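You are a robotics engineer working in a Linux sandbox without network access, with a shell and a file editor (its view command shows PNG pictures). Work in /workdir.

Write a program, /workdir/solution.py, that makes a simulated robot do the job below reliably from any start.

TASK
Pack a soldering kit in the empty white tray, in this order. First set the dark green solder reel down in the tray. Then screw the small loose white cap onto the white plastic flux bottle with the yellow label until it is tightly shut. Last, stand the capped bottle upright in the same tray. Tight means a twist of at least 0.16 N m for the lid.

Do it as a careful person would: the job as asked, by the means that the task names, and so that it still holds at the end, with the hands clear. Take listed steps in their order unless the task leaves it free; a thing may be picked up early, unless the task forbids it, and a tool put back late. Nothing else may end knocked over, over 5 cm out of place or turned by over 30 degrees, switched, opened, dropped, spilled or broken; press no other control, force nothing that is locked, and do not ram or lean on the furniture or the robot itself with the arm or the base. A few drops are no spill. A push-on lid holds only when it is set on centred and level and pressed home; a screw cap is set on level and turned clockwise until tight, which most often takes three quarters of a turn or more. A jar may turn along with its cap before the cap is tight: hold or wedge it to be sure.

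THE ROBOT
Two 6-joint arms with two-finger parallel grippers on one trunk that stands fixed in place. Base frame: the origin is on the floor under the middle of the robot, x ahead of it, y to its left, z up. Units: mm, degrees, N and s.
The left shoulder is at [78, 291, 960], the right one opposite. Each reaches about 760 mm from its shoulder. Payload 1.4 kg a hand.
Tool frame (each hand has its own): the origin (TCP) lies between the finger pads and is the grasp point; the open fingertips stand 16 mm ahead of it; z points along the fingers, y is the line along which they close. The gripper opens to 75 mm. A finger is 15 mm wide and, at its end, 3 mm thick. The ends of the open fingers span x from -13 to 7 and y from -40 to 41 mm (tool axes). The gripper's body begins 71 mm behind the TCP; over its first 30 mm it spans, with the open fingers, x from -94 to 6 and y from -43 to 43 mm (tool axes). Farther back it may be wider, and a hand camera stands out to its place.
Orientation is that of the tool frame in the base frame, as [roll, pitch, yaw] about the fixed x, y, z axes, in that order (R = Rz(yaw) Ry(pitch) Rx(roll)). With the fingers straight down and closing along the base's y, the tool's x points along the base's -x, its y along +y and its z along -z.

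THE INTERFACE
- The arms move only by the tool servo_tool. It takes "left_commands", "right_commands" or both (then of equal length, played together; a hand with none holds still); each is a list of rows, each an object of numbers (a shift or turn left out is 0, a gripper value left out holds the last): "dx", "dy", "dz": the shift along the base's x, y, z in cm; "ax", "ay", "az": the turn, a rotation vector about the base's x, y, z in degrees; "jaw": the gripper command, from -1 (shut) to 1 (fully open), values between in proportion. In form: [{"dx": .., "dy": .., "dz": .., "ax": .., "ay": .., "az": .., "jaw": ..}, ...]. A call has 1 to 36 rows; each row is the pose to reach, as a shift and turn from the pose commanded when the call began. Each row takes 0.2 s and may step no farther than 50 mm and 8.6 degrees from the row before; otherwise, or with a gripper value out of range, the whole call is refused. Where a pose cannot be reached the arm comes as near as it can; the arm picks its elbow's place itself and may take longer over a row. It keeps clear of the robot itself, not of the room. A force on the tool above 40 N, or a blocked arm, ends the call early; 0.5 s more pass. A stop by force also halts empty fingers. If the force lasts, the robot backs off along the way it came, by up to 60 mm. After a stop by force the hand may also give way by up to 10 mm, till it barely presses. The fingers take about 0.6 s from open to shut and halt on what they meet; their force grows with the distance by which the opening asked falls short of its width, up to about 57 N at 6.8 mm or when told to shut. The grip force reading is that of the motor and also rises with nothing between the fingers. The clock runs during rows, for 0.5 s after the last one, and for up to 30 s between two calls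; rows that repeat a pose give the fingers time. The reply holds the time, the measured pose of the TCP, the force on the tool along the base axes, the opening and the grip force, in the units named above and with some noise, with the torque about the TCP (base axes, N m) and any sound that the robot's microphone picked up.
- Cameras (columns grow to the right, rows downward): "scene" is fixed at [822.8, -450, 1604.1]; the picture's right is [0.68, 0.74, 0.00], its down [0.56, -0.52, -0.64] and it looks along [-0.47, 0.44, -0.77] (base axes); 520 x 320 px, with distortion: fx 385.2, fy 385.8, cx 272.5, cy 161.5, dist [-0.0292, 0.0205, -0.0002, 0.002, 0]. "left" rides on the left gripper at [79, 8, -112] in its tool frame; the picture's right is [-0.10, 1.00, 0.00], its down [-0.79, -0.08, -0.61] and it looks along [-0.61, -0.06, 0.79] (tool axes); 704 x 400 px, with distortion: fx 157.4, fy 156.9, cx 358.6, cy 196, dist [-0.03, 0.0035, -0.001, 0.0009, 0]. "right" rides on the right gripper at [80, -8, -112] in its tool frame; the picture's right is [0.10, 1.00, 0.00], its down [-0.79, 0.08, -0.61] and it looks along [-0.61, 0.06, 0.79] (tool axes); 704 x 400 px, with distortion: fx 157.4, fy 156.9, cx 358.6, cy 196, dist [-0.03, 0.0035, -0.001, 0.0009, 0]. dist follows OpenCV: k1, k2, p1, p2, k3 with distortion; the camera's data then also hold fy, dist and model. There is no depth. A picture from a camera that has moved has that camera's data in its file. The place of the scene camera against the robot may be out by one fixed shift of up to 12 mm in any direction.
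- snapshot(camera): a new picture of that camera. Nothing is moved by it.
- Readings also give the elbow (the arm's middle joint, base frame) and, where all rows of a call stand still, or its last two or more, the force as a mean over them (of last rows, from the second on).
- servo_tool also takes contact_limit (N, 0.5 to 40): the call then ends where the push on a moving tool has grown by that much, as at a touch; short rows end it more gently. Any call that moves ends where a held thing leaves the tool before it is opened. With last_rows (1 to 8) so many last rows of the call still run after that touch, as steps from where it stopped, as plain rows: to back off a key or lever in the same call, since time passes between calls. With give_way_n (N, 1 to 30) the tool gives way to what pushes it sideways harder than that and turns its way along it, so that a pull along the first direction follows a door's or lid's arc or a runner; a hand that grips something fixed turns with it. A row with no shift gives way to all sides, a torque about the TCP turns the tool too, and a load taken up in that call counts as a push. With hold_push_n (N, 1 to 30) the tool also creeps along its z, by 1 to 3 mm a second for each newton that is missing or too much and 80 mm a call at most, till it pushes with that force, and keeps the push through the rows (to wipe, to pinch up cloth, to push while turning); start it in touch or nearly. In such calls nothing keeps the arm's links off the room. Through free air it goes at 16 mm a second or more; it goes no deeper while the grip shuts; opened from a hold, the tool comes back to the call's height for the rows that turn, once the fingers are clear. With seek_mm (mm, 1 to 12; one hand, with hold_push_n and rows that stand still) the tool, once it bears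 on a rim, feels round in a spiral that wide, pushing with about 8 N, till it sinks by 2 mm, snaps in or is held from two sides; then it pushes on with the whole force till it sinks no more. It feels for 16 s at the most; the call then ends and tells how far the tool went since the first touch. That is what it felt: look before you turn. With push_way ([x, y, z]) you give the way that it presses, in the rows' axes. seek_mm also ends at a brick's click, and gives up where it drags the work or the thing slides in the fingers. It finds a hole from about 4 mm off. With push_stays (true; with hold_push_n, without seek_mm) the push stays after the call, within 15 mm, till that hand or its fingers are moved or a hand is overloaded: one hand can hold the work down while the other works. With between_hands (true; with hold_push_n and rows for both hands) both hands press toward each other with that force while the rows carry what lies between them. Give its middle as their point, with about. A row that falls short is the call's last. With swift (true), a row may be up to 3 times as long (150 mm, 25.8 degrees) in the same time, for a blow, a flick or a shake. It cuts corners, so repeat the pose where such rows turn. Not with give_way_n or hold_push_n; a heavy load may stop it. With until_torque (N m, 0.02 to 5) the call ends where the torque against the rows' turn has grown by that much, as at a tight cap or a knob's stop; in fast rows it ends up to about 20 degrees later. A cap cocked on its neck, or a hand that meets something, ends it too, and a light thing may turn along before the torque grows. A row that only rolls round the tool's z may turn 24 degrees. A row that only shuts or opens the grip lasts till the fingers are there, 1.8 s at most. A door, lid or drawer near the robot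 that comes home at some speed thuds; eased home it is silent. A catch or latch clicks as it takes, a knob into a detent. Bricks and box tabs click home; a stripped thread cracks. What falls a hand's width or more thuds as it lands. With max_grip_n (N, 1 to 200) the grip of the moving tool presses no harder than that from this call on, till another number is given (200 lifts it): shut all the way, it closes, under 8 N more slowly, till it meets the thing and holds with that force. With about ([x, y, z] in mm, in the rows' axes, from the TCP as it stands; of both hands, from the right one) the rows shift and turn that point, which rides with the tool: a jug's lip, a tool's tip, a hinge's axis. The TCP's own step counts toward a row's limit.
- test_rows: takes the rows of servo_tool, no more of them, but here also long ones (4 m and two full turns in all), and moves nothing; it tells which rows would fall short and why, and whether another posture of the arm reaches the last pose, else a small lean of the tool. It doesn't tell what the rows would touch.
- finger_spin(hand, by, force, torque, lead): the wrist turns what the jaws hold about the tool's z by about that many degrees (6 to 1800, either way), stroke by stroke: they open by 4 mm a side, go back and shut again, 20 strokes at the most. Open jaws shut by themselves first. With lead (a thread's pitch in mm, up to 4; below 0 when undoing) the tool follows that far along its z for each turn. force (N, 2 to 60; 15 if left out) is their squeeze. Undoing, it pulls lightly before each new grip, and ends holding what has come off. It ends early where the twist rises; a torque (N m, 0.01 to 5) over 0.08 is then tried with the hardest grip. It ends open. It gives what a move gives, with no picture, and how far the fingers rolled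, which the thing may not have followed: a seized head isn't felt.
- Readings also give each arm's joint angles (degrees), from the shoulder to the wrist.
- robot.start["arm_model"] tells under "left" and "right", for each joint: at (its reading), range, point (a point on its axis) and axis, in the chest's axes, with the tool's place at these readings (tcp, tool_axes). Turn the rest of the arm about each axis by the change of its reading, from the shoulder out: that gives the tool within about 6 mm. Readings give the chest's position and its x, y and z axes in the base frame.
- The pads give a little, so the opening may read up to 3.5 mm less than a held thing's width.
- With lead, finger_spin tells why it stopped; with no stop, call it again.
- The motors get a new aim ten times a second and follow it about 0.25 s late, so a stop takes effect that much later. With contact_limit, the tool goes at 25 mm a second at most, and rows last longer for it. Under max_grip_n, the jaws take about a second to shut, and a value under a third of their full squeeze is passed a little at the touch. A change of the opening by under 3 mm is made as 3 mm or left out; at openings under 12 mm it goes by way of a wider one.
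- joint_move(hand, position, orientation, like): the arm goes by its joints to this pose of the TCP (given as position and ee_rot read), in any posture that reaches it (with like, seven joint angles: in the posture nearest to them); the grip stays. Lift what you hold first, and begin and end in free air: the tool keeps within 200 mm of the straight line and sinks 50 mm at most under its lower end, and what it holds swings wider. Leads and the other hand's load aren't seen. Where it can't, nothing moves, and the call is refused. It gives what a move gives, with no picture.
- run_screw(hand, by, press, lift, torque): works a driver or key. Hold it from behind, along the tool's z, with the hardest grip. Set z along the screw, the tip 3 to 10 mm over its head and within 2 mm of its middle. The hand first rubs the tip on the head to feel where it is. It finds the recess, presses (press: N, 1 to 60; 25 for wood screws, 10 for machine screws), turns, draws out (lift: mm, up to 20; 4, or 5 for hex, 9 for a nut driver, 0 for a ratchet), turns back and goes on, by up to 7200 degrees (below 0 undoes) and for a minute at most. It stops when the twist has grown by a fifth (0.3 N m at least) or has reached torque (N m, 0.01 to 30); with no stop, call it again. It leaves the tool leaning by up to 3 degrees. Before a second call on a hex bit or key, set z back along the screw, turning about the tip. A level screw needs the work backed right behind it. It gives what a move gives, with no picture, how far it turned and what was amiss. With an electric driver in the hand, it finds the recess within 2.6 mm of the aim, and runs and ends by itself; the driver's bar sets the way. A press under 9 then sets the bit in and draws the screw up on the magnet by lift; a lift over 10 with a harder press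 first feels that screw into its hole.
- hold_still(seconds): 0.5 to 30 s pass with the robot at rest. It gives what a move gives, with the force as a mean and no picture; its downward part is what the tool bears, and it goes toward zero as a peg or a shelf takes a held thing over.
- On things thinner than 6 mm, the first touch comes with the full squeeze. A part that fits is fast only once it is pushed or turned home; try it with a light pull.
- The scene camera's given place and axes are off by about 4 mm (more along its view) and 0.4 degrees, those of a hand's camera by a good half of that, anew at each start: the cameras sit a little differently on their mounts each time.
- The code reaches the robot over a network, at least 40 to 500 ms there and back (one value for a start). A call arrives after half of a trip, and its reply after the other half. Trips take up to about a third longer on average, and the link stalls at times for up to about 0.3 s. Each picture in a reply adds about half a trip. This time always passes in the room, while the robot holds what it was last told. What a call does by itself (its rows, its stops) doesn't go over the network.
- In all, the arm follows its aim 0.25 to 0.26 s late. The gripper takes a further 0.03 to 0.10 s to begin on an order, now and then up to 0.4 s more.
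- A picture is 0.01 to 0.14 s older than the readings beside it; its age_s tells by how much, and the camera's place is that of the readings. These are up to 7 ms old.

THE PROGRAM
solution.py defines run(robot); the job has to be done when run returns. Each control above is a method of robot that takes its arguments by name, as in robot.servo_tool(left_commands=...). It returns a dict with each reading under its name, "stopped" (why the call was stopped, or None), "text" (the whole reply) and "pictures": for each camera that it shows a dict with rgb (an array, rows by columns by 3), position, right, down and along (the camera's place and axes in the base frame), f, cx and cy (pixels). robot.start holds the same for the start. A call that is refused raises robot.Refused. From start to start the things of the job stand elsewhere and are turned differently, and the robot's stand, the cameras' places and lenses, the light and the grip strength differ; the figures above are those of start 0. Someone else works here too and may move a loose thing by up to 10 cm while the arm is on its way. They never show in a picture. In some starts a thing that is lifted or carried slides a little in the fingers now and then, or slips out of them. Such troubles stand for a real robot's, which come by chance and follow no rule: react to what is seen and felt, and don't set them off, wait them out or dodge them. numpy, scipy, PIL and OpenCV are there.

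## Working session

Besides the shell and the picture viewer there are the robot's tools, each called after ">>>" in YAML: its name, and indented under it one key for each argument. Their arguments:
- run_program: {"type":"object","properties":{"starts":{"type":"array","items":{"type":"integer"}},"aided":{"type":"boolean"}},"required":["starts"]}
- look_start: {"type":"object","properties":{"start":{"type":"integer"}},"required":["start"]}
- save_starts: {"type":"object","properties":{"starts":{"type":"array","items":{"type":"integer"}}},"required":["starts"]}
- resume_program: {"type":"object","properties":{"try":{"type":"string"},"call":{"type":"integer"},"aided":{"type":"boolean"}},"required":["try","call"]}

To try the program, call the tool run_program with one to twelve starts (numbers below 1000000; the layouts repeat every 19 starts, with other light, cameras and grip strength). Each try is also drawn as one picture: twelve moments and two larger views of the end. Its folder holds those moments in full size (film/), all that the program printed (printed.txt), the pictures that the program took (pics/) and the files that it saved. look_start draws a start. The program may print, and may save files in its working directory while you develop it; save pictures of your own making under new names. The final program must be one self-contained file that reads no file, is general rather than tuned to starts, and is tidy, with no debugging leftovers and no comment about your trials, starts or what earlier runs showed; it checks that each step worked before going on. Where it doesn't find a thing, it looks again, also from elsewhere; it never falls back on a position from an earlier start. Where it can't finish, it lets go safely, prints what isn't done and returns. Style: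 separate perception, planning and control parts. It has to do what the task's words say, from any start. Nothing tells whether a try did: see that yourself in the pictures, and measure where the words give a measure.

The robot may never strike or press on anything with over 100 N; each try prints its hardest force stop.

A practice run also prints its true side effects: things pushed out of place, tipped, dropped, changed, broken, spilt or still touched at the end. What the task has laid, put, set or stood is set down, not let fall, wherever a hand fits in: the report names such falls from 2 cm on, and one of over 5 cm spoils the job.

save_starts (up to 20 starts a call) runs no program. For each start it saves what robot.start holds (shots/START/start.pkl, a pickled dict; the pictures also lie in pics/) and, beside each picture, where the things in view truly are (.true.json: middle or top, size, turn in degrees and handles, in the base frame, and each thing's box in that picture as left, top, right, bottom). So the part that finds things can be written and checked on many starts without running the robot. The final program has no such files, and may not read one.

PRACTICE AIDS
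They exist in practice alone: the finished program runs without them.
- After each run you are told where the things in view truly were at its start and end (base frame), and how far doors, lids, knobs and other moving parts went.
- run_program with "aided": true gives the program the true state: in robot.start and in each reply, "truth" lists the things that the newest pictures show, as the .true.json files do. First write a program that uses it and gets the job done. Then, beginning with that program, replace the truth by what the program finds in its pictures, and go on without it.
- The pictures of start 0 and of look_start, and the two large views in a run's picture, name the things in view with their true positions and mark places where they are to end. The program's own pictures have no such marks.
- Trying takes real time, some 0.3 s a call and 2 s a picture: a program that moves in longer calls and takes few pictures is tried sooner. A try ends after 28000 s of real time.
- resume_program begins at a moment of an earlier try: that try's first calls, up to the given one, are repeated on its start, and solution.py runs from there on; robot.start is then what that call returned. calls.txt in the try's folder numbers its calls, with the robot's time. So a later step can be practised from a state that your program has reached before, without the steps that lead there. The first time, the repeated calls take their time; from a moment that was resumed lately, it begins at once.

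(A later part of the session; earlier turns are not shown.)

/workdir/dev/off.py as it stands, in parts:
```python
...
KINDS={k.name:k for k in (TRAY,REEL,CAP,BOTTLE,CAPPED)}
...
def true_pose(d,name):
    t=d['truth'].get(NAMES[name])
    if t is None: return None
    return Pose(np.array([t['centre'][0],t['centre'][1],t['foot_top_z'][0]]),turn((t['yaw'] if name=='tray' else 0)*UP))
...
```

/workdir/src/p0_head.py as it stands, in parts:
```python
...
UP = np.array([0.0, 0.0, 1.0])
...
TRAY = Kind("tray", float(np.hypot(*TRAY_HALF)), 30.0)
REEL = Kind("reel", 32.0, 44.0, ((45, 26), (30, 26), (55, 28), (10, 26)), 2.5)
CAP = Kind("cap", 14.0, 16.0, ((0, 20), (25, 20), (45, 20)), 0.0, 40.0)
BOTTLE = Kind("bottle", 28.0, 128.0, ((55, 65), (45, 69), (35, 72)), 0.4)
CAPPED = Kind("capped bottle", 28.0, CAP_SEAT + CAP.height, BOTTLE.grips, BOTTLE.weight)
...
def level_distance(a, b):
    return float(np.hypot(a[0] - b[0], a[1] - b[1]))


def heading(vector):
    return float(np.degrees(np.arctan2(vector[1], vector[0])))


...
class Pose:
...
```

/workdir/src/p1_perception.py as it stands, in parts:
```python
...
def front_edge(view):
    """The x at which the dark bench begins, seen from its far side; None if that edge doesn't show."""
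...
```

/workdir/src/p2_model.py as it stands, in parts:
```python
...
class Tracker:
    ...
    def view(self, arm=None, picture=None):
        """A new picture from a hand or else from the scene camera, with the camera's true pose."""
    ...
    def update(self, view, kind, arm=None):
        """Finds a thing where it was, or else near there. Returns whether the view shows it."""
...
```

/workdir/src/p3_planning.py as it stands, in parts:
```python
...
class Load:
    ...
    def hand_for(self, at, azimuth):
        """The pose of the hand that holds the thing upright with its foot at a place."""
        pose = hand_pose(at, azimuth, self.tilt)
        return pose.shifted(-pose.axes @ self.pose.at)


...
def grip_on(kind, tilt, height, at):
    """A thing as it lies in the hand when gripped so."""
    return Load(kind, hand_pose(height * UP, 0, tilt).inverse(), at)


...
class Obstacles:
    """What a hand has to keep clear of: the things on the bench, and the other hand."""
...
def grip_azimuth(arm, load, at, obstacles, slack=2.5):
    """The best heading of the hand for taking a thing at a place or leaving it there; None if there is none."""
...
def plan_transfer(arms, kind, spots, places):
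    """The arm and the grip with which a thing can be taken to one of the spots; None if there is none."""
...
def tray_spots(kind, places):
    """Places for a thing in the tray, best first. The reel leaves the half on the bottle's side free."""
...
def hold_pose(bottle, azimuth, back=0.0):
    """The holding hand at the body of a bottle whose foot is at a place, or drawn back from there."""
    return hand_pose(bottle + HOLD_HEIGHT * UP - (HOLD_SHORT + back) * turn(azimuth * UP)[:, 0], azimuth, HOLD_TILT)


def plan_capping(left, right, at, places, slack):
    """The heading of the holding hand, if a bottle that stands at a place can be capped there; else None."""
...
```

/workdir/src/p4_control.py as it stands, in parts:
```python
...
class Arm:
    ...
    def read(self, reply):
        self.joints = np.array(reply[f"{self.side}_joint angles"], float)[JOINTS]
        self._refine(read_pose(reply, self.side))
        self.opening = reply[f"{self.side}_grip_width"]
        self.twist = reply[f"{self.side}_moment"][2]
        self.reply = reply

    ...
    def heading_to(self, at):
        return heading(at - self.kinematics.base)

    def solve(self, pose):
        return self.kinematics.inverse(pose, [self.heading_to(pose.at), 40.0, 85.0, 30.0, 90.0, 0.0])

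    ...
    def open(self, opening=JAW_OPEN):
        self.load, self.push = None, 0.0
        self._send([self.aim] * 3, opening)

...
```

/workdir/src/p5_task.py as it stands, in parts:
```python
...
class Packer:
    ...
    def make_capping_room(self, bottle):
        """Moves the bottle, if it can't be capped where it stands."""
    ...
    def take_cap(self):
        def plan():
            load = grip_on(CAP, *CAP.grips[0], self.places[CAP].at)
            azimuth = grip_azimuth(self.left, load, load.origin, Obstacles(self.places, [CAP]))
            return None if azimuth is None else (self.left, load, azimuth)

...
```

```bash
cd /workdir; ls shots | tr '\n' ' '; ls shots/4 shots/4/pics; cat dev/t_perc.py; cat > dev/t_plan.py <<'E'
exec(open('/workdir/dev/off.py').read())
import json,time
class Fake:
    def __init__(s,st): s.start=st
def layout(n):
    st=pickle.load(open(f'/workdir/shots/{n}/start.pkl','rb'))
    T={}
    for f in glob.glob(f'/workdir/shots/{n}/**/*.true.json',recursive=True):
        j=json.load(open(f))
        for t in (j if isinstance(j,list) else j.get('things',[])): T[t['name']]=t
    d=dict(truth=T); return st,{KINDS[k]:true_pose(d,k) for k in ('tray','reel','cap','bottle')}
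def el(arm,pose): 
    j=arm.solve(pose); return None if j is None else round(j[2])
if __name__=='__main__':
  for n in range(19):
    st,pl=layout(n); p=Packer(Fake(st)); p.places.update(pl); L,R=p.arms; o=[n]
    p.edge=front_edge(p.tracker.view(None,st['pictures']['scene']))
    def tr(kind,spots):
        c=plan_transfer(p.arms,kind,spots,p.places)
        if c is None: o.append(f'{kind.name}: NONE'); return
        arm,load,az=c
        for s in spots:
            a2=grip_azimuth(arm,load,s,Obstacles(p.places,[kind]))
            if a2 is not None: break
        o.append(f'{kind.name[:4]} {arm.side[0]} t{load.tilt:.0f} sw{az-arm.heading_to(load.origin):.0f}/{a2-arm.heading_to(s):.0f} el{el(arm,load.hand_for(load.origin,az))}/{el(arm,load.hand_for(s,a2))} |')
        p.places[kind]=Pose(np.array(s))
    tr(REEL,tray_spots(REEL,p.places))
    def fake_transfer(kind,spots): b=p.places[kind].at; tr(kind,spots()); o.append(f'moved {level_distance(b,p.places[kind].at):.0f} |')
    p.transfer=fake_transfer
    try: p.make_capping_room(BOTTLE)
    except Setback as e: o.append(str(e))
    at=p.places[BOTTLE].at; az=plan_capping(L,R,at,p.places,1.5)
    cap=grip_on(CAP,*CAP.grips[0],at)
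    if az is not None: o.append(f'hold sw{az-R.heading_to(at):.0f} el{el(R,hold_pose(at+30*UP,az))} screw el{[el(L,cap.hand_for(at+117*UP,L.heading_to(at)+s)) for s in (85,0,-35)]} |')
    def fake_take(kind,plan):
        c=plan(); o.append('cap NONE' if c is None else f'cap sw{c[2]-L.heading_to(c[1].origin):.0f} el{el(L,c[1].hand_for(c[1].origin,c[2]))} |')
    p.take=fake_take; p.take_cap()
    p.places[CAPPED]=p.places.pop(BOTTLE); p.places.pop(CAP)
    tr(CAPPED,tray_spots(CAPPED,p.places))
    print(*o)
E
python3 dev/t_plan.py
```

```text
0 1 10 11 12 13 14 15 16 17 18 2 3 4 5 6 7 8 9 shots/4:
pics
start.pkl

shots/4/pics:
000_left.json
000_left.png
000_left.true.json
000_right.json
000_right.png
000_right.true.json
000_scene.json
000_scene.png
000_scene.true.json
from common import *
import sys,time
exec(open('../src/p0_head.py').read()+open('../src/p1_perception.py').read())
def tool_of(r,h): return Pose(np.array(r[h+'_position']),Rotation.from_euler('xyz',r[h+'_ee_rot'],degrees=True).as_matrix())
KIND={'parts tray':(tray_guesses,tray_edges,10,[UP]),'solder reel':(reel_guesses,reel_edges,6,()),'lid':(cap_guesses,cap_edges,4,()),'flux bottle':(bottle_guesses,bottle_edges,8,())}
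def test(tag,p,th,tool=None,draw=None):
    v=View(p); t=time.time()
    if tool: v.hide_gripper(tool,75)
    rt=room_turn(v,np.eye(3),8 if tool else 1)
    if rt: v.pose.axes=turn(rt[0])@v.pose.axes
    o=[]; im=cv2.resize(v.rgb//2+v.rgb//2*v.clear[...,None],None,fx=2,fy=2,interpolation=cv2.INTER_CUBIC)
    for n,(gs,ed,doubt,turns) in KIND.items():
        tr=np.array([*th[n]['centre'][:2],750]); S=[fit_outline(v,ed,g,doubt,6,turns) for g in gs(v)]
        txt=''
        for k,s in enumerate(S):
            if s is None: continue
            good=level_distance(s.pose.at,tr)<30
            if good: txt+=f'[{k}]{np.round(s.pose.at-tr).astype(int)} {s.support:.2f}/{s.visible:.1f} '
            elif s.support>0.6: txt+=f'F{k}:{s.support:.2f}/{s.visible:.1f} '
            if good or s.support>0.6:
                for P,T in ed(v,s.pose):
                    for u in v.project(P): cv2.circle(im,np.int32(np.round(u*2+0.5)),0,(255,0,0) if good else (0,255,255),1)
        o.append(n[-4:]+' '+(txt or '-'))
    print(tag,'' if rt else 'NOROOM',' | '.join(o).replace('  ',' '))
    return im
if __name__=='__main__':
    for s in range(19):
        d,th=load(s); test(s,d['pictures']['scene'],th)
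    st,log=pickle.load(open(f'../runs/003_start12/log.pkl','rb')); th={t['name']:t for t in st['truth']}; ims=[]
    for r in [r for r in log if 'pic' in r][::2]:
        ims.append(test(r['hand'],r['pic'],th,tool_of(r,r['hand'])))
    sheet([ims[2],ims[5]],1,'a.png')
0 reel r t45 sw0/20 el130/94 | hold sw0 el120 screw el[83, 68, 71] | cap sw0 el92 | capp l t55 sw0/0 el145/107 |
1 reel r t45 sw0/0 el148/129 | hold sw0 el116 screw el[95, 83, 85] | cap sw-20 el61 | capp l t55 sw0/20 el153/73 |
2 reel r t45 sw0/0 el127/122 | hold sw0 el88 screw el[68, 46, 51] | cap sw60 el86 | capp l t55 sw0/0 el135/88 |
3 reel r t45 sw0/0 el125/111 | bott l t55 sw0/0 el130/135 | moved 20 | hold sw0 el100 screw el[67, 45, 50] | cap sw0 el92 | capp l t55 sw0/-20 el135/84 |
4 reel r t45 sw0/0 el116/103 | hold sw0 el104 screw el[69, 48, 53] | cap sw0 el31 | capp l t55 sw0/-20 el136/99 |
5 reel r t45 sw0/60 el115/112 | hold sw0 el130 screw el[74, 56, 60] | cap sw60 el96 | capp l t55 sw0/0 el139/99 |
6 reel r t45 sw0/-20 el102/113 | hold sw0 el92 screw el[69, 48, 53] | cap sw40 el68 | capp l t55 sw0/0 el136/93 |
7 reel r t45 sw0/40 el162/131 | bott l t55 sw0/0 el135/139 | moved 53 | hold sw-36 el97 screw el[74, 55, 59] | cap sw80 el106 | capp l t55 sw0/0 el139/134 |
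8 reel r t45 sw0/60 el137/89 | hold sw0 el134 screw el[65, 41, 47] | cap sw0 el59 | capp l t55 sw0/-20 el134/46 |
9 reel r t45 sw20/0 el65/108 | bott l t55 sw0/0 el130/135 | moved 22 | hold sw0 el106 screw el[67, 45, 50] | cap sw80 el40 | capp l t55 sw0/0 el135/91 |
10 reel r t45 sw0/40 el118/105 | hold sw0 el120 screw el[93, 80, 83] | cap sw0 el65 | capp l t55 sw0/-40 el152/73 |
11 reel r t45 sw0/-20 el109/116 | bott l t55 sw0/0 el132/139 | moved 41 | hold sw-24 el101 screw el[74, 56, 60] | cap sw40 el72 | capp l t55 sw0/0 el139/105 |
12 reel r t45 sw0/40 el124/104 | bott l t55 sw0/0 el132/138 | moved 24 | hold sw-36 el75 screw el[73, 55, 59] | cap sw80 el107 | capp l t55 sw0/-20 el138/128 |
13 reel r t45 sw80/0 el119/149 | bott l t55 sw0/0 el133/135 | moved 40 | hold sw0 el119 screw el[68, 47, 52] | cap sw100 el112 | capp l t55 sw0/0 el135/107 |
14 reel r t45 sw0/0 el105/125 | hold sw0 el103 screw el[68, 46, 51] | cap sw20 el50 | capp l t55 sw0/0 el135/98 |
15 reel r t45 sw0/20 el153/111 | hold sw-24 el114 screw el[92, 79, 82] | cap sw0 el98 | capp l t55 sw0/0 el151/130 |
16 reel r t45 sw0/40 el151/107 | hold sw0 el130 screw el[78, 62, 65] | cap sw0 el81 | capp l t55 sw0/-40 el142/78 |
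17 reel r t45 sw40/20 el100/98 | bott l t55 sw0/0 el120/136 | moved 128 | hold sw0 el39 screw el[70, 49, 54] | cap sw-40 el78 | capp l t55 sw0/0 el136/95 |
18 reel r t45 sw60/-20 el88/120 | hold sw-12 el105 screw el[68, 47, 52] | cap sw0 el78 | capp l t55 sw0/0 el135/92 |
```

```bash
cd /workdir; for s in 2 3; do grep -n -i -B3 -A6 "While\|! call" runs/017_start$s/printed.txt | cut -c1-330 | head -40; done; python3 - <<'E'
exec(open('/workdir/dev/t_plan.py').read().replace("__name__=='__main__'","False"))
for n in range(19):
    st,pl=layout(n); print(n,round(heading(pl[TRAY].axes[:,0])),end='; ')
E
```

```text
26-  49.6    leave right  [25]
27-  51.1        # call 26 in hand [7.2 2.  1.6] tilt 0 believed [ 2.8 -0.1  3.8] z 750.0 w 61.6
28-  52.7     look 13 right reel[ 5.9 -2.4 -0.9] tray[8.8 9.4 0. ] | load [18.3 -0.2 20.8] tilt 45.2 sag [-0.  -0.1 -0.  -0.5  0.   0. ]
29:  56.2        ! call 29 ['stopped in row 3 (right hand): the held thing left the tool; the commanded pose is now the measured one']
30-  56.2        # call 29 in hand [62.3  3.5 35.3] tilt 0 believed [ 2.7 -0.3  5.3] z 750.0 w 0.0
31:While trying to set the reel down in the tray: the right arm was stopped: stopped in row 3 (right hand): the held thing left the tool; the commanded pose is now the measured one.
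32-  56.2  recover [29]
33-  62.4   travel right [ 270. -380. 1000.] [33]
34-  67.0   look 14 scene tray[-8.3 -3.   0. ] bottle[ 6.7 -5.5  0. ] reel[ 3.1 -7.4  0. ] cap[ 5.  -5.3  0. ] 
35-  67.0  pack reel [35]
36-  67.0   transfer reel  [35]
37-  67.0    take reel  [35]
27-  42.6        # call 25 in hand [12.9  4.9 -6.3] tilt 0 believed [ 3.2 -0.   2.4] z 752.0 w 61.6
28-  45.1     look 13 right reel[ 8.9 -7.5 -1.3] tray[ 5.5 -5.1  0. ] | load [22.7 -2.5 16.9] tilt 45.1 sag [ 0.1 -0.1 -0.   0.1 -0.2 -0.1]
29-  47.6        # call 29 in hand [23.8  1.8  5.4] tilt 8 believed [ 7.1 -2.5  1.4] z 779.0 w 63.6
30:  48.9        ! call 30 ['stopped in row 1 (right hand): the held thing left the tool; the commanded pose is now the measured one']
31-  48.9        # call 30 in hand [ 70.  -13.9  28. ] tilt 0 believed [ 7.1 -2.5  1.4] z 750.0 w 0.0
32:While trying to set the reel down in the tray: the right arm was stopped: stopped in row 1 (right hand): the held thing left the tool; the commanded pose is now the measured one.
33-  48.9  recover [30]
34-  54.5   travel right [ 270. -380. 1000.] [34]
35-  58.7   look 14 scene tray[0.1 3.2 0. ] bottle[0.7 1.9 0. ] reel[-1.5  3.9  0. ] cap[0.3 0.7 0. ] 
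36-  58.7  pack reel [36]
37-  58.7   transfer reel  [36]
38-  58.7    take reel  [36]
--
103- 236.9    look 39 left cap[ 8.8  2.5 -1.2] tray[8.2 1.9 0. ] bottle[ 6.8 -0.   0. ] | load [-0.  -0.1 22.8] tilt -0.3 sag [ 0.1  0.1 -0.8  0.8  0.1  0.3]
104- 246.8       # call 173 in hand [ 7.9  5.7 10.7] tilt 1 believed [ 0.  -0.1 14.8] z 878.0 w 26.4
105- 246.8       cap [0.5 1.  6.9] az 65 rel 72.0 [ 0. -1. 72.] Mz 0.08 0.0
106:While trying to screw the cap tightly onto the bottle: the cap won't go onto the neck.
107- 248.4  recover [174]
108- 250.2      * call 175 lid [548.0, 196.0, 758.0] tilt 180 yaw 93.0
109: 250.2      ! call 175 ['heard: thud']
110- 254.2   travel left [ 270.  380. 1000.] [178]
111- 259.0   look 40 scene tray[-0.4  4.3  0. ] bottle[-0.1  3.1  0. ] reel[-3.1  3.5  0. ] 
112- 259.0  cap_bottle [180]
113- 259.0   look 41 scene tray[-0.4  3.7  0. ] bottle[0.1 2.5 0. ] reel[-3.3  2.5  0. ] 
114- 259.0   travel left [400. 200. 970.] [181]
115- 263.8   look 42 left tray[8.9 1.9 0. ] bottle[6.3 1.8 0. ] reel[9.8 0.4 0. ] 
--
123- 279.0   look 46 right tray[ 6.5 -6.3  0. ] reel[ 9.  -6.2  0. ] 
124- 279.0   travel right [ 270. -380. 1000.] [191]
125- 282.0   look 47 right tray[ 5.9 -6.   0. ] bottle[ 7.5 -4.7  0. ] 
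126:While trying to screw the cap tightly onto the bottle: the cap is nowhere to be seen.
127- 282.0  recover [193]
128- 288.1   look 48 scene tray[0.1 3.6 0. ] bottle[0.9 3.  0. ] reel[-2.4  3.2  0. ] 
129-Not done: screw the cap tightly onto the bottle; stand the capped bottle in the tray.
130- 288.1  edge 372.0 offsets [ 0.4 -0.5  0.5 -2.1  1.1  0.9 -1.7 -0.4 -1. ] [-0.2  0.1 -0.2 -1.6  0.6 -1.3 -0.8 -0.5  0.1] cpu 22
0 81; 1 131; 2 -87; 3 161; 4 -13; 5 0; 6 8; 7 0; 8 173; 9 -142; 10 169; 11 -85; 12 -179; 13 -58; 14 123; 15 86; 16 176; 17 -97; 18 -90; 
```

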